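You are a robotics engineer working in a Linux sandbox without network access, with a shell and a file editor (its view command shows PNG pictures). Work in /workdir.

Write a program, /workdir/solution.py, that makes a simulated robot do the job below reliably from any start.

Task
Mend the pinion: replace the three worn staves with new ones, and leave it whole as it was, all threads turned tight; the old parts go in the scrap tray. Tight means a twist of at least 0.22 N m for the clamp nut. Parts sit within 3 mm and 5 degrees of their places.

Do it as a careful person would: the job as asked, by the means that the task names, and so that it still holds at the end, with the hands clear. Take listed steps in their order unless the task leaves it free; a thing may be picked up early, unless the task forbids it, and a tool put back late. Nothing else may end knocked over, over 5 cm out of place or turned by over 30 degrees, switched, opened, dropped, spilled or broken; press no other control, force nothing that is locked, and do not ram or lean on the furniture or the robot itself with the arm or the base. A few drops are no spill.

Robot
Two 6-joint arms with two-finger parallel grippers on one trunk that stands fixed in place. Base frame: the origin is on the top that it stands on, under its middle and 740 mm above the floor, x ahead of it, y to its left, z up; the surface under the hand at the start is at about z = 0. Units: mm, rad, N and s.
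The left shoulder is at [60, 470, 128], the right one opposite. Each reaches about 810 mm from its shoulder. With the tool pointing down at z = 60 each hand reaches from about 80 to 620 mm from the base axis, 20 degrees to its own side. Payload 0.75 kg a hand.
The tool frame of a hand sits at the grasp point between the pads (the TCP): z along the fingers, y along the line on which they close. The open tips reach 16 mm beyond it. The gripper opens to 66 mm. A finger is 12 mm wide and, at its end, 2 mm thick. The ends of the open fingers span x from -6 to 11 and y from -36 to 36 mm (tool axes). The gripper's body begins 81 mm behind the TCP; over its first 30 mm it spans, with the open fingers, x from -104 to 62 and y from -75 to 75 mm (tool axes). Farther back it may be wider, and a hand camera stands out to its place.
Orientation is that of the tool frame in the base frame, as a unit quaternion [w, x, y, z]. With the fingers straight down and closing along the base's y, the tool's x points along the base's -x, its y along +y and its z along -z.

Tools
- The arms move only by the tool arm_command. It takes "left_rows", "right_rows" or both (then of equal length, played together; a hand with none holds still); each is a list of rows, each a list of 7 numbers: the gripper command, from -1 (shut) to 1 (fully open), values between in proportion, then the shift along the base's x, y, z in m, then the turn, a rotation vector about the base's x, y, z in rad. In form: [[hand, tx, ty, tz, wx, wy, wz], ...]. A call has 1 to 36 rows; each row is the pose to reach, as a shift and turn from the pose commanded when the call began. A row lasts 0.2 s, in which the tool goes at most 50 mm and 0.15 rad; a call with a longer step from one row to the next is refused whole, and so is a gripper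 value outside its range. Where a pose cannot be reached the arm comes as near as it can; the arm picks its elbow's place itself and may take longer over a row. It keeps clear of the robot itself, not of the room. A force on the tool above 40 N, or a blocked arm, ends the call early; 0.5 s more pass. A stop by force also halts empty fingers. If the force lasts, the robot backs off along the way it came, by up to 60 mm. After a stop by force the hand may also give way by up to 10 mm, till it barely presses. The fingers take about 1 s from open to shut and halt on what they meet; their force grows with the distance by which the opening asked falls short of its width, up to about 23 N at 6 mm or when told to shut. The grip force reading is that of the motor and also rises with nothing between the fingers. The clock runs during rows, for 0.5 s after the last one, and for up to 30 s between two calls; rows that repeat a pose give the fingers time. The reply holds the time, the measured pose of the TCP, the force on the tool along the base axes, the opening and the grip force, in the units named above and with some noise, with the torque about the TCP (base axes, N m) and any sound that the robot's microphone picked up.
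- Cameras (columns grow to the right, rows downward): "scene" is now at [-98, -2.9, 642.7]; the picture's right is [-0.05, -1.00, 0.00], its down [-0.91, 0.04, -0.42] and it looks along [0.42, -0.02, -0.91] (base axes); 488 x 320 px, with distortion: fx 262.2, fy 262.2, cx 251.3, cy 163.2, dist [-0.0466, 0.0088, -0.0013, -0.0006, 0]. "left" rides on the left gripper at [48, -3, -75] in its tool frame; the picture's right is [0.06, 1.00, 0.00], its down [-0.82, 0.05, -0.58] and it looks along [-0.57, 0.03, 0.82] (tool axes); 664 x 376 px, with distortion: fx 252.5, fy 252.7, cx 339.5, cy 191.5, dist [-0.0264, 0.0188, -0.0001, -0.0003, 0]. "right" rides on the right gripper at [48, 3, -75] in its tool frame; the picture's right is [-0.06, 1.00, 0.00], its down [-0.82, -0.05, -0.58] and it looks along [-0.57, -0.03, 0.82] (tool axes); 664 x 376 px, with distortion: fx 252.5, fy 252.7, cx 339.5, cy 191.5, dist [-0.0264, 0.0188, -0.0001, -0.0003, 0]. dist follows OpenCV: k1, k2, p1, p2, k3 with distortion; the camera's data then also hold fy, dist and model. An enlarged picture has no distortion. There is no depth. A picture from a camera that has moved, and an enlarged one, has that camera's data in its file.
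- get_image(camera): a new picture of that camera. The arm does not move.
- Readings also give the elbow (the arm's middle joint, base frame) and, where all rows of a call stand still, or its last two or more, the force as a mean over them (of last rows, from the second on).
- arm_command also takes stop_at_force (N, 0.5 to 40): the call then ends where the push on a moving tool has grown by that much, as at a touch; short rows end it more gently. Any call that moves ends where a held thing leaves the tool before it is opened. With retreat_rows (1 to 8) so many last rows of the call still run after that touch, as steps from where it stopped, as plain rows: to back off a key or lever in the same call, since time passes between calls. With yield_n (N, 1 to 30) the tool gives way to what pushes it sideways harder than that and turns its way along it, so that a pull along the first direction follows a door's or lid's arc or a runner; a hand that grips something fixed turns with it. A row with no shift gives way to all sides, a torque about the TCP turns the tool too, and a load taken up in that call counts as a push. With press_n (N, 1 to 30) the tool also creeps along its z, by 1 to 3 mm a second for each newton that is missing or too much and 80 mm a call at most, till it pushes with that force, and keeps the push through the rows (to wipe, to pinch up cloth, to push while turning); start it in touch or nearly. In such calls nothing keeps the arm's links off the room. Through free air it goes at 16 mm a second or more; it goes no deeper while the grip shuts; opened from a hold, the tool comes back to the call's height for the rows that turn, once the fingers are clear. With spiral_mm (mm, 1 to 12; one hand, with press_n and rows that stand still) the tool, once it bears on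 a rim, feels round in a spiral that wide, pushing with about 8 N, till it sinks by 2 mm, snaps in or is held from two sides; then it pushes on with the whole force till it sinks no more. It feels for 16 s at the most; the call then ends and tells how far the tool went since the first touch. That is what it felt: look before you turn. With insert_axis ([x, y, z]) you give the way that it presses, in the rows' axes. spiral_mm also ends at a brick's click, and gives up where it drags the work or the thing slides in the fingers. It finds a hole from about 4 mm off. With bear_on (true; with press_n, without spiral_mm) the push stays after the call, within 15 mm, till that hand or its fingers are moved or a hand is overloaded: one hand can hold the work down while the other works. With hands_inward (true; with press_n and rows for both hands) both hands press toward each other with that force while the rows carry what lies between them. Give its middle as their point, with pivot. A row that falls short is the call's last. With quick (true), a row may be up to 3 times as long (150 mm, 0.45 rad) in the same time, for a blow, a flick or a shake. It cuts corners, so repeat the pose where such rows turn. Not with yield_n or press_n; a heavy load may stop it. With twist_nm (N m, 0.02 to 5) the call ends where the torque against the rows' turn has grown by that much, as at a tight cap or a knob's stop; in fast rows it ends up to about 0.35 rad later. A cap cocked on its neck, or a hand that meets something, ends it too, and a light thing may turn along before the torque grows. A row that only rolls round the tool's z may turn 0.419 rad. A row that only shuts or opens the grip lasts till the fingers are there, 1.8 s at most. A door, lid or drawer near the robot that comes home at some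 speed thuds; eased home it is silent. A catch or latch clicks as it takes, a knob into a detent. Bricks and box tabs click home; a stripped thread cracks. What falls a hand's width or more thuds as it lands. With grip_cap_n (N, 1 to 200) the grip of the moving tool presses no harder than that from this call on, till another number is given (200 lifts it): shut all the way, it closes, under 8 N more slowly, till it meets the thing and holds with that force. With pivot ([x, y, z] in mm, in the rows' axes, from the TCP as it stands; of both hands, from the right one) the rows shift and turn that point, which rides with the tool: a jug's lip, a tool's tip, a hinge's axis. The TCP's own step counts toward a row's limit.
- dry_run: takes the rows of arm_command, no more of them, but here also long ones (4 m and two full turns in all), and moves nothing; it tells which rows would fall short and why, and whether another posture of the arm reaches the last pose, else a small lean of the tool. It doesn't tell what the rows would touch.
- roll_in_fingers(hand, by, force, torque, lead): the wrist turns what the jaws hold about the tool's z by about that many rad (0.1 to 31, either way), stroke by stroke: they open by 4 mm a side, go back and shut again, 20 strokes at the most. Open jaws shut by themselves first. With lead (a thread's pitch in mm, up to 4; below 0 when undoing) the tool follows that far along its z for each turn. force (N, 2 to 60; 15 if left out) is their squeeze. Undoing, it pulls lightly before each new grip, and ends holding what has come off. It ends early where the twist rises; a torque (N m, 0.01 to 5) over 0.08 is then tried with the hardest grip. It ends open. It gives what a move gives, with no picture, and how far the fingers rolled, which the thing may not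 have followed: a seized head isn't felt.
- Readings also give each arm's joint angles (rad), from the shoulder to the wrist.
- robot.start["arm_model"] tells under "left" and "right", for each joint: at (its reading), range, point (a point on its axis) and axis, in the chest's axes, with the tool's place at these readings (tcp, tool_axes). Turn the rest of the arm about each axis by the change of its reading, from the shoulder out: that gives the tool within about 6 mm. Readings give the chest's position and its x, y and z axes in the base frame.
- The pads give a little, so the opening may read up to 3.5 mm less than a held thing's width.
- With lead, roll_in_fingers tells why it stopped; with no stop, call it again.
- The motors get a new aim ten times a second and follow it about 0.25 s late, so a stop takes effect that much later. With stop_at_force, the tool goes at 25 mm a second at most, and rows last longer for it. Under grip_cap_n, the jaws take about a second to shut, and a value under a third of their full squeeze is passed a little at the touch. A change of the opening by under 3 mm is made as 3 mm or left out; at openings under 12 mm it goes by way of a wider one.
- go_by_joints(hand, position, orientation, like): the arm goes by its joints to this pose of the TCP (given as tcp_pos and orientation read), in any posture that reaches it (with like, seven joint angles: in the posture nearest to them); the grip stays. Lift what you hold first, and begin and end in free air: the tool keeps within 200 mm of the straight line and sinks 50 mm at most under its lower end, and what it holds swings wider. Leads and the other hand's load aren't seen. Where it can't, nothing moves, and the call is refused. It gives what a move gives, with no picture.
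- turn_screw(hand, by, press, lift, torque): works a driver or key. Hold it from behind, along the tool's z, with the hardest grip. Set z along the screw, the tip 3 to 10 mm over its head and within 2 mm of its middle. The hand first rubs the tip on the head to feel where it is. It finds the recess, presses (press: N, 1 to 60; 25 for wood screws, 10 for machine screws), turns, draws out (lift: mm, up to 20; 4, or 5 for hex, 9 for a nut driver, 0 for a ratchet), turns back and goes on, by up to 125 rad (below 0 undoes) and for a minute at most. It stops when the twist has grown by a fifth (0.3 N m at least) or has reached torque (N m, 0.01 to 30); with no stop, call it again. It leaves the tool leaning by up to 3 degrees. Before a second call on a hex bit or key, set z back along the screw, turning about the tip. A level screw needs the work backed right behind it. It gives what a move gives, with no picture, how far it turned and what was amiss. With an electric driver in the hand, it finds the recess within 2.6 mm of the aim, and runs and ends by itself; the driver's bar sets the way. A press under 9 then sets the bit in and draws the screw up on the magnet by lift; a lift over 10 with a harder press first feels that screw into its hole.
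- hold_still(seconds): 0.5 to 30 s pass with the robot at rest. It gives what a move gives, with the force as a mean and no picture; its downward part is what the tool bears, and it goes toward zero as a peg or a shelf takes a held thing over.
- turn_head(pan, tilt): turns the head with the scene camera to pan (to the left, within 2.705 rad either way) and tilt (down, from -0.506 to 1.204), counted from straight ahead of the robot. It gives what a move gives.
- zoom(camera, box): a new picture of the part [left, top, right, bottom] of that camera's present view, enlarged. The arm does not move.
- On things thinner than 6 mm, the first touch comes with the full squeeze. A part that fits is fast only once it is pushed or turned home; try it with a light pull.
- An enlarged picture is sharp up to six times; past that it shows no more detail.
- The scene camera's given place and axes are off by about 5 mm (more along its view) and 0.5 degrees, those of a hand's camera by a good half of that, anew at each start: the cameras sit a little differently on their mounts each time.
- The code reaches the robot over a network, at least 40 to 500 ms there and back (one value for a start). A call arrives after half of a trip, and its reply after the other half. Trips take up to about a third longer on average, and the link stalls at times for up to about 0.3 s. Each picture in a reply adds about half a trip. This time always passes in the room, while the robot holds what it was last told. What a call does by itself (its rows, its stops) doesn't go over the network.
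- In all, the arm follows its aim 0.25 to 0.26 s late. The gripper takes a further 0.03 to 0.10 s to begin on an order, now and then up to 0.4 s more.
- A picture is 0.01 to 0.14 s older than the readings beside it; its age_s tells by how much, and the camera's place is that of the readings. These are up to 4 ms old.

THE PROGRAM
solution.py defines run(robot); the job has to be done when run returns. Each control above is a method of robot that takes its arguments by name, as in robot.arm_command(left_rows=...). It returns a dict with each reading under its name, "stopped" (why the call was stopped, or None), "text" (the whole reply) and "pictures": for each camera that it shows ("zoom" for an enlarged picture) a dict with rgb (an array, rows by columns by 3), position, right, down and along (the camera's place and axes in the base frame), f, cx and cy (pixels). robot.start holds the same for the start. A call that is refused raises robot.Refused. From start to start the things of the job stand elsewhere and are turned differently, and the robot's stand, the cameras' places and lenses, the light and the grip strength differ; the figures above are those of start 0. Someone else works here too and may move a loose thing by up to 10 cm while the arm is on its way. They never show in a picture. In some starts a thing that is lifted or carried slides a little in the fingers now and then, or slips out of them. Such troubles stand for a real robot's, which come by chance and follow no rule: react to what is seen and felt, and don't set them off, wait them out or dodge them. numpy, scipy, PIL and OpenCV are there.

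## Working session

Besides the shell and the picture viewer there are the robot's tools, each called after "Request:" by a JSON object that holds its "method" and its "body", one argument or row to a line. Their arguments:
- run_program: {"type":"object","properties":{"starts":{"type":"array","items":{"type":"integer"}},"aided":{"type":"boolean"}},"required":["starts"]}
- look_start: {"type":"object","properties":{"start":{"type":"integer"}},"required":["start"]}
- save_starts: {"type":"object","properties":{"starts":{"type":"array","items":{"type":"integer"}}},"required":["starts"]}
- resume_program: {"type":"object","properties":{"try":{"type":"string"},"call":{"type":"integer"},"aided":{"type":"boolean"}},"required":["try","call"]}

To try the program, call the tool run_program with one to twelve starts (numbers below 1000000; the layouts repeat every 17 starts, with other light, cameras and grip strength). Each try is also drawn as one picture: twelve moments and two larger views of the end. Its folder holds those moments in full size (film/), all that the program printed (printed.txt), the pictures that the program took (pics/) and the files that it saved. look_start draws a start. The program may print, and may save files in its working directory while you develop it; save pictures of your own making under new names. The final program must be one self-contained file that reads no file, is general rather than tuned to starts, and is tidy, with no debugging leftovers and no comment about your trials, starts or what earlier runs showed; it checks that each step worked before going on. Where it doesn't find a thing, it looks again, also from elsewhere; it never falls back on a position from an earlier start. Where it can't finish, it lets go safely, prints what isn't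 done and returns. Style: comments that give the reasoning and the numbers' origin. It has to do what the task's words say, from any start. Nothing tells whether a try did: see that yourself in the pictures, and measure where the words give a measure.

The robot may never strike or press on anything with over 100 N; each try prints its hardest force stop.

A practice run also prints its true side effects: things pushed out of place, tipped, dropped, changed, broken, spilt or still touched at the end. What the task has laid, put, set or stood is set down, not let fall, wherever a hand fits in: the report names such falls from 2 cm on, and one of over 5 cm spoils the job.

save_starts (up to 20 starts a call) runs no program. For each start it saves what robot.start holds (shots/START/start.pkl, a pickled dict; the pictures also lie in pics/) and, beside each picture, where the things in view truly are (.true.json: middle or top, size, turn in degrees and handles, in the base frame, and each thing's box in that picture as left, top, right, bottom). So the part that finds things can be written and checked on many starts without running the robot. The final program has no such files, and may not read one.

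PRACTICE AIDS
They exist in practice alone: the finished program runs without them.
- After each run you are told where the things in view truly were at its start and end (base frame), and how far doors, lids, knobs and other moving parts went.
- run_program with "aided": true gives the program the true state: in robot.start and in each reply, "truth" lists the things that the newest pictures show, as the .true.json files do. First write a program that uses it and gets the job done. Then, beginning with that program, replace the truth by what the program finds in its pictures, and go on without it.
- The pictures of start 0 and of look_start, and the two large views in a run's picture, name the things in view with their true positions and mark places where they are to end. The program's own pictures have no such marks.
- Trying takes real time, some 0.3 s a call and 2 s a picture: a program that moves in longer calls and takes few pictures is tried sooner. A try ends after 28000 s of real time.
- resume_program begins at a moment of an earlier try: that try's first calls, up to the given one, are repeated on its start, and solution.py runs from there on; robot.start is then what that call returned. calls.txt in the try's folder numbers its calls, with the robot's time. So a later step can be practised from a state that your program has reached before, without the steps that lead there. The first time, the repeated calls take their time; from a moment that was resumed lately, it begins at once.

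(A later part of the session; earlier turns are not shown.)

```bash
cd /workdir && cat dev/src/30_arm.py
```

```text
# ---------------------------------------------------------------------------------------------------------------
# The arms

JOINTS = [0, 1, 3, 4, 5, 6]             # the third of the seven readings belongs to no joint
WRIST = 200.0                           # from the TCP back to the wrist's joint
# The elbow is straight at a reading of 0.2 rad, and near that the robot loses its way. So it is kept bent to ELBOW or
# more, at which the wrist is STRETCH from the shoulder.
ELBOW, STRETCH = 0.5, 599.0
CUFF = 0.15                             # likewise the wrist is kept bent, for when it is straight two axes coincide
# Measured by bringing the joints to the same aims from either side, all over the workspace: shoulder and elbow hang
# behind their aims by HANG for each mm of the wrist's lever about them, and each joint sticks within a band that
# widens with that load. Allowing for both brings the hand within about 1 mm of its target instead of 15.
HANG = np.array([0, 4.3, 3.4, 0, 0, 0]) * 1e-5
STICK, STICK_PER_HANG = np.array([5.3, 1.9, 2.0, 1.7, 1.1, 4.8]) * 1e-3, 0.52
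MAST_ROOM = 200.0                       # this far from the head's mast the hand can turn and lean any way


class Arm:
    """One arm, steered by its joints. `pos` and `rot` are the TCP's pose as calibrated.

    Of the joints' angles, `joints` are those read, `goal` those wanted, and `aim` those asked for to get them.
    """

    def __init__(self, robot, side):
        self.robot, self.side = robot, side
        start = robot.start
        model = start['arm_model'][side]
        self.chest = np.array(start['chest position'])
        self.rest, self.points, self.limits = (np.array(model[k], float)[JOINTS] for k in ('at', 'point', 'range'))
        self.axes = unit(np.array(model['axis'])[JOINTS])
        self.rest_pos = np.array(model['tcp'])
        self.rest_rot = Rotation.from_matrix(np.array(model['tool_axes']).T).as_matrix()
        self.shoulder, self.limits[[2, 4], 0] = self.chest + self.points[1], (ELBOW, CUFF)
        self.zeros, self.shift = np.zeros(6), np.zeros(3)       # the joints' and the base's errors
        self.bias = np.zeros(6)                                 # what they hang beyond HANG, as under a load
        self.opening = WIDEST
        self.held = self.left_at = None                         # the held thing's pose in the hand; where it left it
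        self.gripped, self.mishaps = 0.0, 0                     # that thing's width; what has gone wrong with this grip
        self.barred = []                                        # poses at which the arm would meet the robot's body
        self.read(start)
        self.aim, self.goal, self.astray = self.joints, self.joints, True
        self.lens = View(start['pictures'][side])
        self.eye, self.eye_rot = self.in_hand(self.lens.eye, self.lens.rot)
        self.mount = self.eye, self.eye_rot

    # Kinematics

    def chain(self, joints):
        """The TCP's place and axes at these joint angles, and its Jacobian."""
        rot, pos, points, axes = np.eye(3), self.chest, [], []
        turns = turn(self.axes * (joints - self.rest)[:, None])
        for point, axis, own in zip(self.points, self.axes, turns):
            points.append(pos + rot @ point)
            axes.append(rot @ axis)
            pos, rot = pos + rot @ (point - own @ point), rot @ own
        tcp, axes = pos + rot @ self.rest_pos, np.array(axes)
        return tcp, rot @ self.rest_rot, np.vstack([np.cross(axes, tcp - np.array(points)).T, axes.T])

    def pose(self, joints):
        pos, rot, _ = self.chain(joints + self.zeros)
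        return pos + self.shift, rot

    def in_hand(self, pos, rot):
        """A pose in the base frame, told in the tool frame."""
        return self.rot.T @ (pos - self.pos), self.rot.T @ rot

    def in_base(self, pos, rot):
        return self.pos + self.rot @ pos, self.rot @ rot

    def overreach(self, pos, rot):
        """How far and which way the wrist would lie beyond STRETCH."""
        out = pos - WRIST * rot[:, 2] - self.shoulder - self.shift
        return unit(out) * max(np.linalg.norm(out) - STRETCH, 0)

    def solve(self, pos, rot, near=None, spare=0.0):
        """The joint readings for that pose, elbow up; None if it is out of reach or within `spare` of a limit."""
        if np.linalg.norm(self.overreach(pos, rot)) > 5:
            return None
        if near is None:
            swing = bearing(pos - self.shoulder) - bearing(self.points[4] - self.points[1])
            near = np.array([self.rest[0] + wrap(swing) * self.axes[0, 2], 0.2, 1.3, 0.0, 1.5, 0.0])
            left = rot @ self.pose(near)[1].T
            near[5] = bearing(left[:, 0]) * self.chain(near)[2][5, 5]
        joints = near.copy()
        for _ in range(30):
            now, axes, jacobian = self.chain(joints + self.zeros)
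            error = np.r_[pos - self.shift - now, rotvec(rot @ axes.T)]
            step = np.linalg.lstsq(jacobian, error, rcond=None)[0]
            joints += step * min(1.0, 0.3 / max(np.abs(step).max(), 1e-12))
            if np.abs(step).max() < 1e-4:
                joints[5] = wrap(joints[5])
                inside = (self.limits[:, 0] + spare < joints) & (joints < self.limits[:, 1] - spare)
                return joints if inside.all() else None
        return None

    def reaches(self, pos, rot, spare=0.1):
        barred = any(np.linalg.norm(pos - place) < 50 and np.linalg.norm(rot - axes) < 0.5
                     for place, axes in self.barred)
        return not barred and self.solve(pos, rot, spare=spare) is not None

    def leaning(self, pos, rot, about):
        """The pose with the wrist leaning toward the shoulder, about a point, as far as need be; or else None."""
        axis = np.cross(Z, heading(bearing(self.shoulder - pos)))
        poses = ((about + lean @ (pos - about), lean @ rot) for lean in turn(axis * np.arange(0, 0.9, 0.05)[:, None]))
        return next((pose for pose in poses if self.solve(*pose, spare=0.05) is not None), None)

    def within_reach(self, pos, rot, about=None):
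        if pose := self.leaning(pos, rot, pos if about is None else about):
            return pose
        raise Mishap(f'the {self.side} arm cannot reach {np.round(pos)}')

    def best_of(self, options, room, enough=2.5):
        """Of the (cost, pose) the best: in reach, cheap, and with room up to `enough`. None if none will do."""
        best, most = None, -np.inf
        for cost, (pos, rot) in sorted(options, key=lambda option: option[0]):
            if 2.5 - cost < most:       # enough room is worth 2.5
                break
            space = room.at(pos, rot)
            worth = 2.5 * min(space / enough, 1) - cost
            if space > -0.5 and worth > most and self.reaches(pos, rot):
                joints = self.solve(pos + 35 * Z, rot, spare=0.1)       # the hand comes down from there
                # With its elbow bent under 0.8 rad the arm sets the hand less surely.
                if joints is not None and (worth := worth - 6 * max(0.0, 0.8 - joints[2])) > most:
                    best, most = (pos, rot), worth
        return best

    def way_up(self, pos, rot, height):
        """Poses that lead from this one straight up to `height`, and there away from the mast."""
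        height = max(height, pos[2])
        places = [at_height(pos, z) for z in np.linspace(pos[2], height, 2 + int((height - pos[2]) / 25))[1:]]
        if gap(pos, ORIGIN) < MAST_ROOM:
            places.append(at_height(MAST_ROOM * heading(bearing(pos)), height))
        return [self.within_reach(place, rot) for place in places]

    # Moving

    def read(self, reply):
        """Take a reply's readings. The angles come rounded to 0.1 degree, so the TCP's place refines them."""
        joints = np.array(reply[self.side + '_joint angles'])[JOINTS]
        tcp, _, jacobian = self.chain(joints)
        lever = jacobian[:3]
        trust = np.eye(3) * (0.15 / 6e-4) ** 2      # the place's noise over the angles' noise
        self.joints = joints + lever.T @ np.linalg.solve(lever @ lever.T + trust, reply[self.side + '_tcp_pos'] - tcp)
        self.pos, self.rot = self.pose(self.joints)
        self.width = reply[self.side + '_width']
        self.force, self.torque = (np.array(reply[self.side + name]) for name in ('_force', '_wrist_torque'))
        self.reply = reply

    def aim_for(self, goal, way=0.0):
        """The aim that brings the joints to `goal` when each comes in that way round (1 or -1), or keeps them there."""
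        _, axes, jacobian = self.chain(goal)
        hang = HANG * (jacobian[2] - WRIST * np.cross(jacobian[3:].T, axes[:, 2])[:, 2])
        return goal + hang + self.bias + way * (STICK + STICK_PER_HANG * np.abs(hang))

    def play(self, aims, **limits):
        """Send the joints through these aims, one a row."""
        grip = 2 * self.opening / WIDEST - 1
        for first in range(0, len(aims), 36):
            part = aims[first:first + 36]
            pos, rot, _ = self.chain(self.aim)
            rows, twist = [], np.zeros(3)
            for aim in part:
                there, axes, _ = self.chain(aim)
                short = rotvec(axes @ rot.T)        # past a half turn the vector must go on growing, not flip
                twist = min((short, short - 2 * np.pi * unit(short)), key=lambda v: np.linalg.norm(v - twist))
                rows.append([float(v) for v in (grip, *((there - pos) / 1000), *twist)])
            self.read(self.robot.arm_command(**{self.side + '_rows': rows}, **limits))
            self.aim, stopped = part[-1], self.reply['stopped']
            if 'out of reach' in self.reply['text']:        # a row that falls short ends the call as well
                stopped = stopped or 'a pose was out of reach'
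                self.barred += [self.pose(aims[-1])] * ("robot's body" in self.reply['text'])
            if stopped:
                # The robot has then set an aim of its own, which is only roughly known until the next `jump`.
                self.aim, self.astray = self.joints if 'measured' in stopped else self.aim_for(self.joints), True
            if stopped or self.held and self.empty():
                self.goal = 2 * self.aim - self.aim_for(self.aim)
                raise Mishap(f'the {self.side} arm was stopped: {stopped or "it lost its hold"}')

    def follow(self, goals, **limits):
        """Lead the joints through these angles. At the end they are left in the middle of their bands."""
        aims, way, mark = [], np.zeros(6), self.goal
        for goal in goals:
            moved = np.abs(goal - mark) > 5e-4
            way, mark = np.where(moved, np.sign(goal - mark), way), np.where(moved, goal, mark)
            aims.append(self.aim_for(goal, way))
        self.play(aims + aims[-1:] * 2 + [self.aim_for(goals[-1])], **limits)      # the arm trails by over a row
        self.goal = goals[-1]

    def empty(self):
        """Whether the fingers have lost what they gripped. A stave that has slid to its tenon reads over half."""
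        return self.width < 0.45 * self.gripped

    def jump(self, pos, rot):
        """Let the robot itself bring the hand to a pose in free air; afterwards its aim is known exactly."""
        goal = self.solve(pos, rot)
        aim = self.aim_for(goal)
        there, axes, _ = self.chain(aim)
        quaternion = np.roll(Rotation.from_matrix(axes).as_quat(), 1)
        self.read(self.robot.go_by_joints(hand=self.side, position=there.tolist(), orientation=quaternion.tolist(),
                                          like=np.insert(aim, 2, 0.0).tolist()))
        self.aim, self.goal, self.astray = aim, goal, False

    def target(self):
        """The pose in which the arm would come to rest with nothing in its way."""
        return self.pose(self.goal)

    def line(self, pos, rot, step=10.0, pivot=ORIGIN):
        """The joint angles that take the point `pivot` (tool frame) straight on to that pose, `step` mm a row."""
        pos0, rot0 = self.target()
        twist = rotvec(rot @ rot0.T)
        a, b = pos0 + rot0 @ pivot, pos + rot @ pivot
        length = max(np.linalg.norm(b - a), np.linalg.norm(pos - pos0))
        count = int(np.ceil(max(length / step, np.linalg.norm(twist) / min(0.1, step / 100), 1e-6)))
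        goals = [self.goal]
        for share in np.arange(1, count + 1) / count:
            axes = turn(twist * share) @ rot0
            goals.append(self.solve(a + (b - a) * share - axes @ pivot, axes, goals[-1], -0.05))
            if goals[-1] is None or np.abs(goals[-1] - goals[-2]).max() > 1.0:
                raise Mishap(f'the {self.side} arm cannot reach {np.round(pos)}')
        return goals[1:]

    def glide(self, pos, rot, step=10.0, pivot=ORIGIN):
        self.follow(self.line(pos, rot, step, pivot))

    def swing(self, *poses):
        """Take the TCP briskly through poses in free air. The hand turns as its joints do, which spares their ends."""
        joints, goals = self.goal, []
        for pos, rot in poses:
            begin, goal = self.pose(joints)[0], self.solve(pos, rot)
            if goal is None:
                raise Mishap(f'the {self.side} arm cannot reach {np.round(pos)}')
            axes = [self.pose(joints + (goal - joints) * s)[1] for s in np.linspace(0, 1, 9)]
            angle = 8 * max(np.linalg.norm(rotvec(b @ a.T)) for a, b in zip(axes, axes[1:]))
            count = int(np.ceil(max(np.linalg.norm(pos - begin) / 28, angle / 0.11, 1e-6)))
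            if count > 1:
                goals += goals[-1:] * 2         # or the arm would cut the corner
            for share in np.arange(1, count + 1) / count:
                between = joints + (goal - joints) * share
                place, axes = begin + (pos - begin) * share, self.pose(between)[1]
                goals.append(self.solve(place - self.overreach(place, axes), axes, between, -0.1))
                if goals[-1] is None:
                    raise Mishap(f'the {self.side} arm finds no way to {np.round(pos)}')
            if count > 1:
                goals += goals[-1:]
            joints = goal
        self.follow(goals)

    def travel(self, pos, rot, height):
        """Up to `height`, across, and down to the pose."""
        up = self.way_up(*self.target(), height)
        if self.astray:
            self.swing(*up)
            with suppress(self.robot.Refused):      # till it works, `place` makes up for the aim's error
                self.jump(*up[-1])
            up = []
        self.swing(*up, *self.way_up(pos, rot, height)[::-1], (pos, rot))

    def place(self, pos, rot, within=1.0, point=ORIGIN, tries=4):
        """Bring the hand to rest in free air, with `point` (tool frame) that near its place.

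        Each joint comes in the way round that it will go on when the hand sinks, so what it misses now, which is
        learnt, holds for that move as well.
        """
        for attempt in range(tries):
            goals = self.line(pos, rot)
            sinking = -np.linalg.pinv(self.chain(goals[-1])[2])[:, 2]
            back = 6e-3 * np.where(np.abs(sinking) > 2e-4, np.sign(sinking), [1, 1, 1, -1, 1, 1])
            self.follow([goal - back for goal in goals] + [goals[-1] - back * share for share in (1, 0.5, 0)])
            self.learn((self.goal - self.joints) * (0.6 if attempt else 1.0))   # later misses are mostly chance
            miss = self.pos + self.rot @ point - pos - rot @ point
            if np.linalg.norm(miss * [1, 1, 0.5]) < within:
                break

    def learn(self, bias):
        self.bias, self.goal = self.bias + bias, self.goal - bias

    def lift(self, by, step=10.0):
        pos, rot = self.target()
        self.glide(pos + by * Z, rot, step)

    def lower(self, pos, rot, step=4.0):
        self.glide(pos, rot, step)
        if self.lag()[2] > 5:
            raise Mishap(f'something is in the way of the {self.side} hand')

    def come_down(self, pos, rot, opening=WIDEST):
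        self.opening = opening
        self.travel(pos + 30 * way_out(rot), rot, CLEAR_Z)
        self.place(pos + 28 * way_out(rot), rot)
        self.lower(pos, rot)

    def jiggle(self, radius=1.5):
        """Move round in a small circle, which lets a chamfer that the hand presses on take hold."""
        steps = np.linalg.pinv(self.chain(self.goal)[2])[:, :3]
        self.follow([self.goal + steps @ heading(a) * radius for a in np.arange(13) * np.pi / 4] + [self.goal])

    def roll(self, by, **limits):
        """Turn the hand about its own axis, anticlockwise as seen from above."""
        count = int(np.ceil(abs(by) / 0.3 + 1e-6))
        step = np.eye(6)[5] * by / count * np.sign(self.chain(self.goal)[2][5, 5])
        self.follow([self.goal + step * i for i in (0.3, *range(1, count + 1))], **limits)

    def creep(self, by):
        """Roll by one small step and keep up the push; gives the torque about the vertical."""
        way = np.eye(6)[5] * np.sign(by * self.chain(self.goal)[2][5, 5])
        self.goal = self.goal + way * abs(by)
        self.play([self.aim_for(self.goal, way)])
        return self.torque[2]

    def twist(self, by, about):
        """Turn the hand that way about the vertical through a point."""
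        parts = int(np.ceil(abs(by) / 2))
        for _ in range(parts):
            (pos, rot), part = self.target(), turn(by / parts * Z)
            self.glide(about + part @ (pos - about), part @ rot, pivot=rot.T @ (about - pos))

    def lag(self):
        """How far the hand is held off its target; each mm stands for about 2.5 N."""
        return self.pos - self.target()[0]

    def ease(self):
        """Take off the push against whatever bears the hand."""
        self.lift(self.lag()[2] - 1.0, 2.0)

    def touch(self, most):
        """Sink by up to `most` mm until something bears the hand, then take the weight off again."""
        lag, force = self.lag()[2], self.force[2]
        for _ in range(int(most / 2.5)):
            self.lift(-2.5, 1.25)
            # Both are more than the joints' sticking can account for. Near the shoulder the arm is too stiff to lag.
            if self.lag()[2] - lag > 4 or self.force[2] - force > 9:
                self.ease()
                return True
        return False

    def wait(self, seconds):
        self.read(self.robot.hold_still(seconds=seconds))

    def fingers(self, opening):
        """Open or shut the fingers in place; 0 grips with the full force."""
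        if self.held:
            self.learn(-self.bias)      # the load is gone
            self.left_at = self.in_base(*self.held)[0]
        self.opening, self.held = opening, None
        self.play([self.aim] * (3 + int(abs(opening - self.width) / 12)))       # some 13 mm a row, begun late

    def seize(self, pos, rot, width, slack=3.0):
        """Shut the fingers on a thing which has this pose, and that width give or take `slack`."""
        self.fingers(0)
        if abs(self.width - width) > slack:
            raise Mishap(f'the fingers shut to {self.width:.0f} mm, not to {width:.0f}')
        pos, rot = self.in_hand(pos, rot)
        self.held = pos * [1, 0, 1], rot        # the pads have centred it
        self.gripped, self.mishaps = self.width, 0

    def holding_at(self, place, rot):
        """The tool's pose, close to the axes `rot`, in which the held thing stands upright at `place`."""
        return with_point_at(place, upright(rot @ self.held[1][:, 2]) @ rot, self.held[0])

    # Looking

    def look(self, around=None, zoom=1.0):
        """A picture from the hand's camera, enlarged about a point if asked, with the fingers masked."""
        camera = self.in_base(self.eye, self.eye_rot)
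        if zoom == 1:
            picture = self.robot.get_image(camera=self.side)['pictures'][self.side]
        else:
            part = self.lens.placed(*camera).box(around, zoom)
            picture = self.robot.zoom(camera=self.side, box=part)['pictures']['zoom']
        view = View(picture).placed(*camera)
        for body in finger_bodies(self.width):
            view.hide(self.pos + body @ self.rot.T, view.focal[0] / 80)
        return view

    def see_held(self, view, shape):
        """Find how the held thing lies now. It may have slid down by up to 20 mm; it swivels only if it was pushed."""
        pos, rot = self.held
        point, view = rot.T @ (PADS - pos), view.placed(self.eye, self.eye_rot)
        down, fits = unit(-self.rot[2] * [1, 0, 1]), []
        for swivels in ([0.0], np.arange(-12, 13) * 0.04):
            fits.append(locate(view, about(shape, point), PADS + 8 * down, rot, [2, 1, 3, 0.02, 0.012, 0.02], 14,
                               swivels, Y, (down, 0.3 * np.cross(Y, down))))
            if fits[0].share > 0.65:
                break
        fit = max(fits, key=lambda fit: fit.share)
        if fit.share < SEEN:
            raise Mishap('the part does not show in the hand')
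        self.held = fit.pos - fit.rot @ point, fit.rot

    def find_fingers(self):
        """Find where the camera truly sits on the hand (up to 7 mm from its given place) from the fingertips."""
        def shape(eye):
            return finger_outline(self.width)
        reply = self.robot.zoom(camera=self.side, box=self.lens.placed(*self.mount).box(10 * Z, 1.7))
        view = View(reply['pictures']['zoom']).placed(*self.mount)
        fit = max((locate(view, shape, view.rot[:, 2] * depth, LEVEL, [4, 4, 4] + [0.003] * 3, 12, across=view.rot.T)
                   for depth in (-5, 0, 5)), key=lambda fit: fit.count)
        if fit.share < 0.62:
            return False
        self.mount = self.eye, self.eye_rot = fit.rot.T @ (view.eye - fit.pos), fit.rot.T @ view.rot
        return True

    def calibrate(self, sightings, pos, rot):
        """Solve the arm's errors from sightings of a thing that truly has the pose (pos, rot).

        A sighting holds the joints' readings and the thing's pose in the camera's frame. Unknown are the joints'
        zeros, a shift of the base that takes up the scene camera's error, and what is left of the hand camera's.
        Returns by how many mm each sighting still misses.
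        """
        # How large each of these errors runs: the wrist's joints are the worst.
        usual = np.r_[0.02, 0.01, 0.012, 0.04, 0.04, 0.04, 5, 5, 0.7, [0.4] * 3, [0.004] * 3]
        noise = np.r_[[0.35] * 3, [0.003] * 3]

        def take(errors):
            self.zeros, self.shift = errors[:6], errors[6:9]
            self.eye, self.eye_rot = self.mount[0] + errors[9:12], turn(errors[12:]) @ self.mount[1]
            misses = []
            for joints, seen_pos, seen_rot in sightings:
                tcp, axes = self.pose(joints)
                misses.append(np.r_[tcp + axes @ (self.eye + self.eye_rot @ seen_pos) - pos,
                                    rotvec(axes @ self.eye_rot @ seen_rot @ rot.T)])
            return np.array(misses)

        solved = least_squares(lambda e: np.r_[(take(e * usual) / noise).ravel(), e], np.zeros(15)).x * usual
        left = np.linalg.norm(take(solved)[:, :3], axis=1)
        self.read(self.reply)
        return left
```

```bash
cd /workdir && cat runs/049_start9/say.txt | sed -n 120,220p; tail -30 runs/049_start9/calls.txt | cut -c1-300; cat runs/049_start9/printed.txt | tail -30
```

```text
[122 320s]   r.place (4) come_down pos [300.7  -6.  209.9] lag [ 0.1  0.1 -0.1] w 66.00 tz -0.01 
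[123 323s]   r.lower (1) come_down pos [299.8  -6.4 185.3] lag [-0.7 -0.1  3. ] w 66.00 tz 0.02 
[124 325s]   r.fingers 0 (1) seize pos [300.2  -6.2 185.2] lag [-0.3  0.1  2.9] w 53.20 tz -0.02 
[126 334s]   r.twist 3.15 (2) comes_along pos [299.8  -6.4 185.2] lag [ 0.4 -1.   3. ] w 53.20 tz -0.09 
[127 336s]   r.lift 8.46 (1) comes_along pos [299.5  -5.1 192.7] lag [0.1 0.3 1.9] w 53.20 tz 0.02 
[128 338s]   r.lift 25 (1) nut_off pos [299.6  -5.  212.8] lag [ 0.2  0.4 -3. ] w 53.20 tz 0.02 
[128 338s] GRIP set_down<nut_off right [ 400.43 -167.96   23.94] side -170.58 lean 0.02 room 22.06
[129 346s]   r.travel (1) set_down pos [ 400.3 -168.2   55.6] lag [-0.1 -0.2  1.6] w 53.20 tz 0.02 
[130 348s]   r.place (1) set_down pos [ 400.4 -168.7   55.7] lag [0. 0. 0.] w 53.20 tz 0.03 
[131 350s]   r.lower (1) set_down pos [ 401.1 -167.6   37.8] lag [ 0.6  0.3 -1.2] w 53.20 tz 0.05 
[138 361s]   r.touch 45 (7) set_down pos [ 400.8 -167.1   27.4] lag [0.4 0.8 1.2] w 53.20 tz 0.00 True
[139 363s]   r.fingers 66.00 (1) set_down pos [ 401.1 -167.6   27.5] lag [ 0.6 -0.9  1. ] w 66.00 tz 0.07 
[140 365s]   r.lift 40 (1) set_down pos [ 399.1 -168.6   66.1] lag [-1.4 -2.  -0.4] w 66.00 tz 0.05 
[140 365s] == take_nut real 251
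[140 365s] CHECKPOINT take_nut
[141 369s]   r.travel (1) look_down pos [ 406.6 -166.8   65.4] lag [ 0.2 -0.7  1.7] w 66.00 tz 0.02 
[142 369s] FIT see_nut<find_nut [ 400.6  -166.88   10.72] moved [ 0.16  0.29 -1.28] [-1.29 -0.67 99.38] share 0.73 n 235
[142 369s] GRIP pick_up<<genexpr> right [ 401.09 -166.72   19.73] side -170.61 lean 1.18 room 22.71
[143 374s]   r.travel (1) come_down pos [ 399.4 -166.5   50.4] lag [-1.7 -0.   0.6] w 66.00 tz 0.00 
[144 376s]   r.place (1) come_down pos [ 401.2 -166.9   48.3] lag [0. 0. 0.] w 66.00 tz 0.01 
[145 379s]   r.lower (1) come_down pos [ 400.8 -167.    20.2] lag [-0.3 -0.3  0.4] w 66.00 tz 0.01 
[146 381s]   r.fingers 0 (1) seize pos [ 400.6 -166.8   20.2] lag [-0.5 -0.1  0.5] w 53.20 tz 0.05 
[147 384s]   r.lift 20 (1) pick_up pos [ 400.  -167.8   37.7] lag [-1.1 -1.  -2. ] w 53.20 tz 0.01 
[148 386s] STOPPED arm_command stopped in row 5 (right hand): the held thing left the tool; the commanded pose is now the measured one
[148 386s] TEXT arm_command ['stopped in row 5 (right hand): the held thing left the tool; the commanded pose is now the measured one']
[148 386s] !! Mishap the right arm was stopped: stopped in row 5 (right hand): the held thing left the tool; the commanded pose is now the measured one play<follow
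[148 386s] OUT NUT the right arm was stopped: stopped in row 5 (right hand): the held thing left the tool; the commanded pose is now the measured one
[149 389s] !! Mishap the right arm was stopped: it lost its hold play<follow
[149 389s] Traceback (most recent call last):
  File "solution.py", line 2315, in run
    try: main(Spy(robot))
         ~~~~^^^^^^^^^^^^
  File "solution.py", line 2308, in main
    bench.let_go()
    ~~~~~~~~~~~~^^
  File "solution.py", line 1283, in let_go
    self.set_down(arm, self.free_spots(arm, DISC_R))
                       ~~~~~~~~~~~~~~~^^^^^^^^^^^^^
  File "solution.py", line 2231, in _g
    c0 = CLOCK[0]; r = f(self, *a, **k); after(self, a, k, r, CLOCK[0] - c0, _caller()); return r
                       ~^^^^^^^^^^^^^^^
  File "solution.py", line 1245, in free_spots
    plan = self.plan(next(self.overviews()), 0)
                     ~~~~^^^^^^^^^^^^^^^^^^
  File "solution.py", line 2260, in _overviews
    for v in _over(self):
             ~~~~~^^^^^^
  File "solution.py", line 1133, in overviews
    self.use(None)
    ~~~~~~~~^^^^^^
  File "solution.py", line 1126, in use
    self.out.travel(*self.parked(self.out), CARRY_Z if self.out.held else CLEAR_Z)
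    ~~~~~~~~~~~~~~~^^^^^^^^^^^^^^^^^^^^^^^^^^^^^^^^^^^^^^^^^^^^^^^^^^^^^^^^^^^^^^^
  File "solution.py", line 2231, in _g
    c0 = CLOCK[0]; r = f(self, *a, **k); after(self, a, k, r, CLOCK[0] - c0, _caller()); return r
                       ~^^^^^^^^^^^^^^^
  File "solution.py", line 908, in travel
    self.swing(*up)
    ~~~~~~~~~~^^^^^
  File "solution.py", line 902, in swing
    self.follow(goals)
    ~~~~~~~~~~~^^^^^^^
  File "solution.py", line 842, in follow
    self.play(aims + aims[-1:] * 2 + [self.aim_for(goals[-1])], **limits)      # the arm trails by over a row
    ~~~~~~~~~^^^^^^^^^^^^^^^^^^^^^^^^^^^^^^^^^^^^^^^^^^^^^^^^^^^^^^^^^^^^
  File "solution.py", line 833, in play
    raise Mishap(f'the {self.side} arm was stopped: {stopped or "it lost its hold"}')
<run_path>.Mishap: the right arm was stopped: it lost its hold

120 316.1 s arm_command
121 318.1 s arm_command
122 320.3 s arm_command
123 322.9 s arm_command
124 325.3 s arm_command
125 329.7 s arm_command
126 334.1 s arm_command
127 336.3 s arm_command
128 338.1 s arm_command
129 345.8 s arm_command
130 347.8 s arm_command
131 350.1 s arm_command
132 351.6 s arm_command
133 353.2 s arm_command
134 354.9 s arm_command
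135 356.5 s arm_command
136 358.1 s arm_command
137 359.7 s arm_command
138 361.3 s arm_command
139 362.9 s arm_command
140 364.9 s arm_command
141 369.0 s arm_command
142 369.1 s zoom
143 373.7 s arm_command
144 375.9 s arm_command
145 378.8 s arm_command
146 381.1 s arm_command
147 384.1 s arm_command
148 386.1 s arm_command
149 388.7 s arm_command
NUT the right arm was stopped: stopped in row 5 (right hand): the held thing left the tool; the commanded pose is now the measured one
^^^^^^^^^^
  File "solution.py", line 833, in play
    raise Mishap(f'the {self.side} arm was stopped: {stopped or "it lost its hold"}')
<run_path>.Mishap: the right arm was stopped: it lost its hold
```

```bash
cd /workdir && cat dev/src/40_bench.py dev/src/70_job.py; cat dev/y14.py
```

```text
# ---------------------------------------------------------------------------------------------------------------
# The bench as a whole: what stands where, and which arm is out

CLEAR_Z = 215.0                         # the TCP's height at which the fingers pass over the pinion,
LOADED_Z, CARRY_Z = 228.0, 275.0        # and those at which nut or disc and a stave do, even if they have slid
SLANT = 0.7                             # with the hand slanting more than this its housing would meet the bench
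HEAD_POSES = [(0.0, 1.05), (0.4, 0.95), (-0.4, 0.95), (0.0, 0.7)]       # pan and tilt; the first takes in the bench


class Bench:
    """Finds the pinion, and calibrates both arms on it. `centre` and `axes` are the pose of the pinion's foot."""

    def __init__(self, robot):
        self.robot = robot
        self.arms = [Arm(robot, side) for side in ('left', 'right')]
        self.out = None         # the arm that is at work; the other is parked
        self.head = self.first = None       # the head's pose, and the picture of the bench as it was at first
        self.things = {}        # by name, points on each thing where it was last seen or put
        # The head's mast, with a margin, and the arms' bases.
        self.fixed = [(ORIGIN, 42, 60, 450), (ORIGIN, 60, 0, 120)] + [(arm.shoulder, 80, 0, 200) for arm in self.arms]

    def note(self, name, pos, rot=LEVEL):
        self.things[name] = pos + BODIES[name] @ rot.T

    def obstacles(self, *without):
        """Points on all that a hand must keep clear of, but for the things named."""
        return np.vstack([post_points(self.fixed)] + [self.things[name] for name in self.things if name not in without])

    def nearest(self, place):
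        return min(self.arms, key=lambda arm: gap(arm.shoulder, place))

    @staticmethod
    def parked(arm):
        """High and to the arm's own side, where it hides nothing from the scene camera."""
        pos = np.array([290.0, np.sign(arm.shoulder[1]) * 400, 320.0])
        return pos, hand_axes(bearing(arm.shoulder - pos))

    def use(self, arm):
        """Make room for this arm, or with None park both."""
        if self.out not in (None, arm):
            self.out.travel(*self.parked(self.out), CARRY_Z if self.out.held else CLEAR_Z)
        self.out = arm
        return arm

    def overviews(self):
        """Pictures of the bench with the arms out of the way, from one pose of the head after another."""
        for pose in HEAD_POSES:
            self.use(None)
            if pose != self.head:
                self.robot.turn_head(pan=pose[0], tilt=pose[1])
                self.head = pose
            view = View(self.robot.get_image(camera='scene')['pictures']['scene'])
            self.first = self.first or view
            # The leaflet is only of interest as something not to touch. By chance up to 0.6 of its outline is met.
            fit = locate(view, leaflet_shape, 550 * X, LEVEL, [15, 15, 3, 0.01, 0.01, 0.1], 400,
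                         np.arange(-6, 7) * 0.09)
            if fit.share > 0.7:
                self.note('leaflet', fit.pos, fit.rot)
            yield view

    def survey(self):
        self.use(None)
        for arm in self.arms:
            pos, rot = self.parked(arm)
            arm.jump(pos, rot)
            # Dark things behind the fingers can spoil their outline, so another background is tried if need be.
            for side in (0.0, 1.0, -1.0):
                arm.swing((pos, turn(side * Z) @ rot))
                if arm.find_fingers():
                    break
            else:
                raise Trouble(f'the {arm.side} camera does not see its fingers')
        self.find_pinion()
        self.find_oblong('rack')
        self.find_oblong('tray')
        for arm in sorted(self.arms, key=lambda arm: -gap(arm.shoulder, self.centre)):
            self.calibrate(self.use(arm))

    def find_pinion(self):
        """The ring of dark holes in the top disc is like nothing else on the bench."""
        for view in self.overviews():
            plan = Plan(view, (280, 0), (260, 400), DISC_Z + DISC_THICK)
            for _, place, angle in plan.match(plan.dark_spots(), holes_stamp, 68, np.radians(np.arange(0, 45, 5)), 2):
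                close = View(self.robot.zoom(camera='scene', box=view.box(place, 3))['pictures']['zoom'])
                fit = locate(close, disc_shape, at_height(place, DISC_Z), LEVEL, [5, 5, 5, 0.01, 0.01, 0.1], 20,
                             angle + np.array([-0.1, 0, 0.1]))
                if fit.share > SEEN:
                    self.centre = at_height(close.on_level(close.pixels(fit.pos), DISC_Z), 0)
                    self.axes = turn(wrap(yaw_of(fit.rot), np.pi / 4) * Z)
                    self.note('pinion', self.centre)
                    self.note('nut', self.centre + NUT_Z * Z)
                    return
        raise Trouble('the pinion was not found')

    def calibrate(self, arm):
        """Look at the top disc from several sides and leans; four such views tell the arm's errors apart."""
        disc, home, sightings = self.centre + DISC_Z * Z, bearing(arm.shoulder - self.centre), []
        for side, lean, z in 2 * ((0, 0, 235), (1.2, 0, 215), (-1.2, 0, 215), (0, 0.4, 210),
                                  (0.6, 0.2, 225), (-0.6, 0.2, 225)):
            pos = at_height(disc + heading(home + side) * (35 + 120 * lean), z)
            arm.travel(*arm.within_reach(pos, hand_axes(home + side, lean), disc), CLEAR_Z)
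            view = arm.look()
            # Before the first sighting the hand may be 6 degrees and 30 mm from where it is read.
            fit = locate(view, disc_shape, disc, self.axes, [10, 10, 10, 0.1, 0.1, 0.1], 15 if sightings else 35,
                         np.array([-0.1, 0, 0.1]))
            if fit.share > SEEN:
                sightings.append((arm.joints, view.rot.T @ (fit.pos - view.eye), view.rot.T @ fit.rot))
                misses = arm.calibrate(sightings, disc, self.axes)
                if misses.max() > 1.2:          # sound views agree within 0.8 mm
                    del sightings[misses.argmax()]
                elif len(sightings) == 4:
                    return
        raise Trouble(f'the {arm.side} arm could not be calibrated')

    def plan(self, view, z):
        """A plan of the bench at the level z, with the robot and the pinion left out."""
        plan = Plan(view, (300, 0), (380, 480), z, 3.0)
        for place, radius in [(self.centre, 95), (ORIGIN, 70)] + [(arm.shoulder, 100) for arm in self.arms]:
            plan.leave_out(ring(place, radius))
        return plan

    def changes(self, plan):
        """From 0 to 1, how much each cell of a plan has changed since the job began."""
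        uv = self.first.pixels(plan.points)
        change = np.abs(np.log(sample(self.first.soft, uv)) - plan.logs).max(2)
        return np.clip((change - 0.1) / 0.15, 0, 1) * sample(self.first.clear, uv)      # grain stays under 0.1

    def find_oblong(self, name):
        """The rough place and yaw of the rack or the tray, told by the size of its patch on the wood."""
        size, z = {'rack': (RACK, 10), 'tray': (TRAY, 28)}[name]
        for view in self.overviews():
            plan = self.plan(view, z)
            score, place, yaw = plan.match(plan.unlike_wood(), block(*size, 22), 135, np.arange(36) * np.pi / 36)[0]
            if score > 0.42:
                self.note(name, at_height(place, 0), turn(yaw * Z))
                return at_height(place, 0), yaw
        raise Trouble(f'the {name} was not found')

    def likely_places(self, name, last, feature, stamp, size, z):
        """Where a loose thing may be: where it was last, then where the stamp matches feature(plan) best."""
        yield last
        tried = []
        for view in self.overviews():
            for other in self.things.keys() - {name}:
                view.hide(self.things[other], 1)
            plan = Plan(view, (300, 0), (380, 480), z, 3.0)
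            found = plan.match(np.minimum(feature(plan), self.changes(plan) + 0.3), stamp, size,
                               np.radians(np.arange(0, 180, 7.5)), 6)
            for score, place, _ in sorted(found, key=lambda match: gap(match[1], last) / 1000 - match[0])[:2]:
                if score > 0.16 and all(gap(place, other) > 20 for other in tried):
                    tried.append(place)
                    yield at_height(place, 0)

    def nooks(self):
        """Places from which to search what the overviews can't tell: close round the pinion, the rack and the tray."""
        return [*ring(self.centre, 115, 5), *(at_height(self.things[name].mean(0), 0) for name in ('rack', 'tray'))]

    def free_spots(self, arm, radius, taken=()):
        """Bare places in the arm's reach for a thing of that radius, the roomiest and nearest the pinion first."""
        plan = self.plan(next(self.overviews()), 0)
        for points in [ring(self.centre, 100), *self.things.values(), *taken]:
            plan.leave_out(points, 5)
        things = np.maximum(plan.unlike_wood(), self.changes(plan)) > 0.35
        bare = plan.known & ~ndimage.binary_opening(things, np.ones((4, 4)))        # seams and grain are thin
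        room = ndimage.distance_transform_edt(np.pad(bare, 1))[1:-1, 1:-1] * plan.step - radius
        places, room = plan.points[::4, ::4].reshape(-1, 3), room[::4, ::4].ravel()
        worth = np.minimum(room, 50) - 0.1 * np.linalg.norm(places - self.centre, axis=1)
        # Only the bench between the arms' bases is known to be level with them.
        return [places[i] for i in np.argsort(-worth)
                if room[i] > 10 and places[i, 0] > 10 and abs(places[i, 1]) < 420 and gap(places[i], ORIGIN) > 170 and
                200 < gap(places[i], arm.shoulder) < 530 and gap(places[i], self.nearest(places[i]).shoulder) > 200]

    def set_down(self, arm, spots):
        """Stand what the hand holds on one of the spots, feeling for the bench, and let go; gives its place."""
        righting = rotvec(upright(DOWN @ arm.held[1][:, 2]))
        left = max(np.linalg.norm(righting) - SLANT, 0)     # a nut that was taken from its side rights itself
        rot = turn(righting - left * unit(righting)) @ DOWN
        grip = arm.best_of([(0.03 * rank + abs(skew), with_point_at(
            spot + 20 * np.sin(left) * Z, turn((self.facing(arm, spot) + skew + np.pi) * Z) @ rot, arm.held[0]))
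            for rank, spot in enumerate(spots[:150]) for skew in np.arange(-6, 6) * np.pi / 6],
            Room(self.obstacles(), WIDEST), 20)
        if not grip:
            raise Trouble('there is no free place on the bench')
        pos, rot = grip
        self.use(arm).travel(pos + 30 * Z, rot, max(LOADED_Z, pos[2] + STUD_Z + 30))
        arm.place(pos + 30 * Z, rot, tries=1)
        arm.lower(pos + 15 * Z, rot)
        if not arm.touch(45):
            raise Mishap('the bench was not felt')
        arm.fingers(WIDEST)
        arm.lift(40)
        return at_height(arm.left_at, 0)

    def let_go(self):
        """Set down whatever is still held, and take the hands clear."""
        for arm in self.arms:
            if arm.held:
                self.set_down(arm, self.free_spots(arm, DISC_R))
        self.use(None)

    @staticmethod
    def facing(arm, place):
        """The camera's best side: toward the shoulder spares the wrist's ends, toward the mast the hand's back."""
        home = bearing(arm.shoulder - place)
        return home + np.clip(wrap(bearing(-place) - home) / 2, -0.7, 0.7)

    def vantages(self, arm, place, side, distance, lean=0.0):
        """Poses for seeing a place from that far, from this side first, with room for the hand and a free sight."""
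        room = Room(self.obstacles(), WIDEST)
        for skew in (0, 1.1, -1.1, 2.1, -2.1, np.pi):
            rot = hand_axes(side + skew, lean)      # the fingers leave the view clear some 18 degrees off their line
            pose = arm.leaning(place - rot @ (arm.eye * [1, 0, 1] + distance * np.array([-0.32, 0, 1])), rot, place)
            if pose and arm.reaches(*pose, 0.05) and room.at(*pose) > 8:
                pinion, eye = (self.centre, DISC_R, 0, DISC_Z + DISC_THICK), pose[0] + pose[1] @ arm.eye
                if gap(place, self.centre) < DISC_R or not behind_posts(place[None], eye, [pinion]):
                    yield pose

    def in_sight(self, arm, place):
        return any(self.vantages(arm, place, self.facing(arm, place), 285))

    def look_down(self, arm, place, side, distance, zoom=1.0, height=CLEAR_Z):
        """A view of a place from about that side and distance; where that is crowded, a more enlarged one from afar."""
        if not arm.held:
            arm.opening = WIDEST        # so the fingers hide least
        for farther in (1.0, 1.5, 2.2):
            for pose in self.vantages(arm, place, side, farther * distance):
                self.use(arm).travel(*pose, height)
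                return arm.look(place, zoom * farther)
        raise Mishap(f'the {arm.side} hand finds no way to look at {np.round(place)}')

    def look_round(self, place):
        """Slanting views of a place from one side after another; by the pinion, from outside it first."""
        arm = self.use(self.nearest(place))
        arm.opening = WIDEST
        first = bearing(place - self.centre) if gap(place, self.centre) < 110 else self.facing(arm, place)
        for pose in self.vantages(arm, place, first, 260, 0.3):
            arm.travel(*pose, CLEAR_Z)
            yield arm.look()


# ---------------------------------------------------------------------------------------------------------------
# The job

def come_clear(arm):
    """After a mishap: keep what is still held, else open the fingers, and rise out of the work."""
    arm.mishaps += 1
    arm.learn(-arm.bias)                # what it has learnt while in touch with something would lead it astray
    for _ in range(3):
        with suppress(Mishap, arm.robot.Refused):
            arm.wait(1.0)               # time for the fingers to shut, and for what has fallen to come to rest
            if not arm.held or arm.empty():
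                arm.fingers(min(max(arm.width + 8, STAVE_OPENING), WIDEST))
            pos, rot = arm.target()
            arm.glide(*arm.within_reach(pos + np.clip(CARRY_Z - pos[2], 0, 30) * Z, rot), 5)
            return


def attempt(bench, step, *details):
    """Do a step. Each begins from what it finds, so it may be begun 12 times, or 3 where it seems hopeless."""
    patience = 12
    while True:
        try:
            return step(*details)
        except (Trouble, bench.robot.Refused) as trouble:
            if bench.out:
                come_clear(bench.out)
            patience -= 4 if type(trouble) is Trouble else 1
            if patience <= 0:
                raise


def mend(bench):
    """Does the job, and before each step yields what is undone if that step fails."""
    yield 'nothing is done'
    attempt(bench, bench.survey)
    clamp, staves = Clamp(bench), Staves(bench)
    yield 'the nut is not off'
    attempt(bench, clamp.nut_off)
    yield 'the top disc is not off'
    attempt(bench, clamp.disc_off)
    yield 'the worn staves are not all in the tray'
    attempt(bench, staves.find_worn)
    for _ in range(3):
        attempt(bench, staves.scrap)
    yield 'the new staves are not all in'
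    for count in (6, 7, 8):
        attempt(bench, staves.renew, count)
    yield 'the top disc is not back'
    attempt(bench, clamp.disc_on)
    yield 'the nut is not back on'
    attempt(bench, clamp.nut_on)
    yield 'the nut is not tight'
    attempt(bench, clamp.tighten)


def run(robot):
    bench, undone = Bench(robot), None
    try:
        for undone in mend(bench):
            pass
        print('The pinion is mended.')
    except (Trouble, robot.Refused) as trouble:
        print(f'Not finished: {undone}, nor what comes after it ({trouble}).')
    try:
        attempt(bench, bench.let_go)
    except (Trouble, robot.Refused) as trouble:
        print(f'The hands could not be taken clear ({trouble}).')
SEED = 0
def main(robot):
    """practice only: let nut and disc fall along their way, and fetch them again"""
    rng = np.random.default_rng(int(abs(robot.start['left_tcp_pos'][0] * robot.start['right_tcp_pos'][1]) * 100) + SEED)
    bench = Bench(robot); attempt(bench, bench.survey); clamp = Clamp(bench); arm = clamp.arm
    attempt(bench, clamp.nut_off)
    def take_nut(self):
        if not arm.held:
            if self.on_pinion((fit := self.find_nut()).pos):
                self.nut_off(); raise Mishap('was on the stud')
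            self.take_nut(fit)
        if not self.in_line(BY_TIPS):
            self.nut_off(); raise Mishap('regrip')
    def take_disc(self):
        if not arm.held: self.take_disc(self.find_disc())
        if not self.in_line(BY_HUB):
            self.disc_off(); raise Mishap('regrip')
    def drop(name, spot, lo, hi):
        way = turn(rng.uniform(-1.2, 1.2) * Z) @ at_height(spot - bench.centre, 0); d = rng.uniform(88, 104)
        p = at_height(bench.centre + unit(way) * d, LOADED_Z)
        arm.travel(*arm.within_reach(p, hand_axes(clamp.side + rng.uniform(-1, 1))), LOADED_Z)
        arm.glide(*arm.within_reach(at_height(p, 172), arm.target()[1])); arm.fingers(WIDEST); arm.wait(1.5); say('!! SLIP', name, round(d), arm.pos.round()); come_clear(arm)
        scene_zoom(robot, at_height(p, 30), 1.6, 'dropped')
    out = []
    try:
        for i in range(NUT_DROPS):
            attempt(bench, take_nut.__get__(clamp)); drop('nut', clamp.nut, 10, 110)
            clamp.nut = at_height(arm.left_at, 0)
            attempt(bench, clamp.nut_off); out.append('n')
    except Trouble as e: out.append(f'NUT {e}')
    try:
        for i in range(DISC_DROPS):
            attempt(bench, take_disc.__get__(clamp)); drop('disc', clamp.disc, 10, 230)
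            clamp.disc = bench.centre + DISC_Z * Z
            attempt(bench, clamp.disc_off); out.append('d')
    except Trouble as e: out.append(f'DISC {e}')
    print(*out); say('OUT', *out)
    bench.let_go()
NUT_DROPS, DISC_DROPS = 5, 0

_trace(Clamp, 'drag_nut', lambda c, args, k, r, n, who: (say('!! DRAGGED', args[0].side, r, c.nut), scene_zoom(c.bench.robot, c.nut, 2.5, 'dragged')))
```

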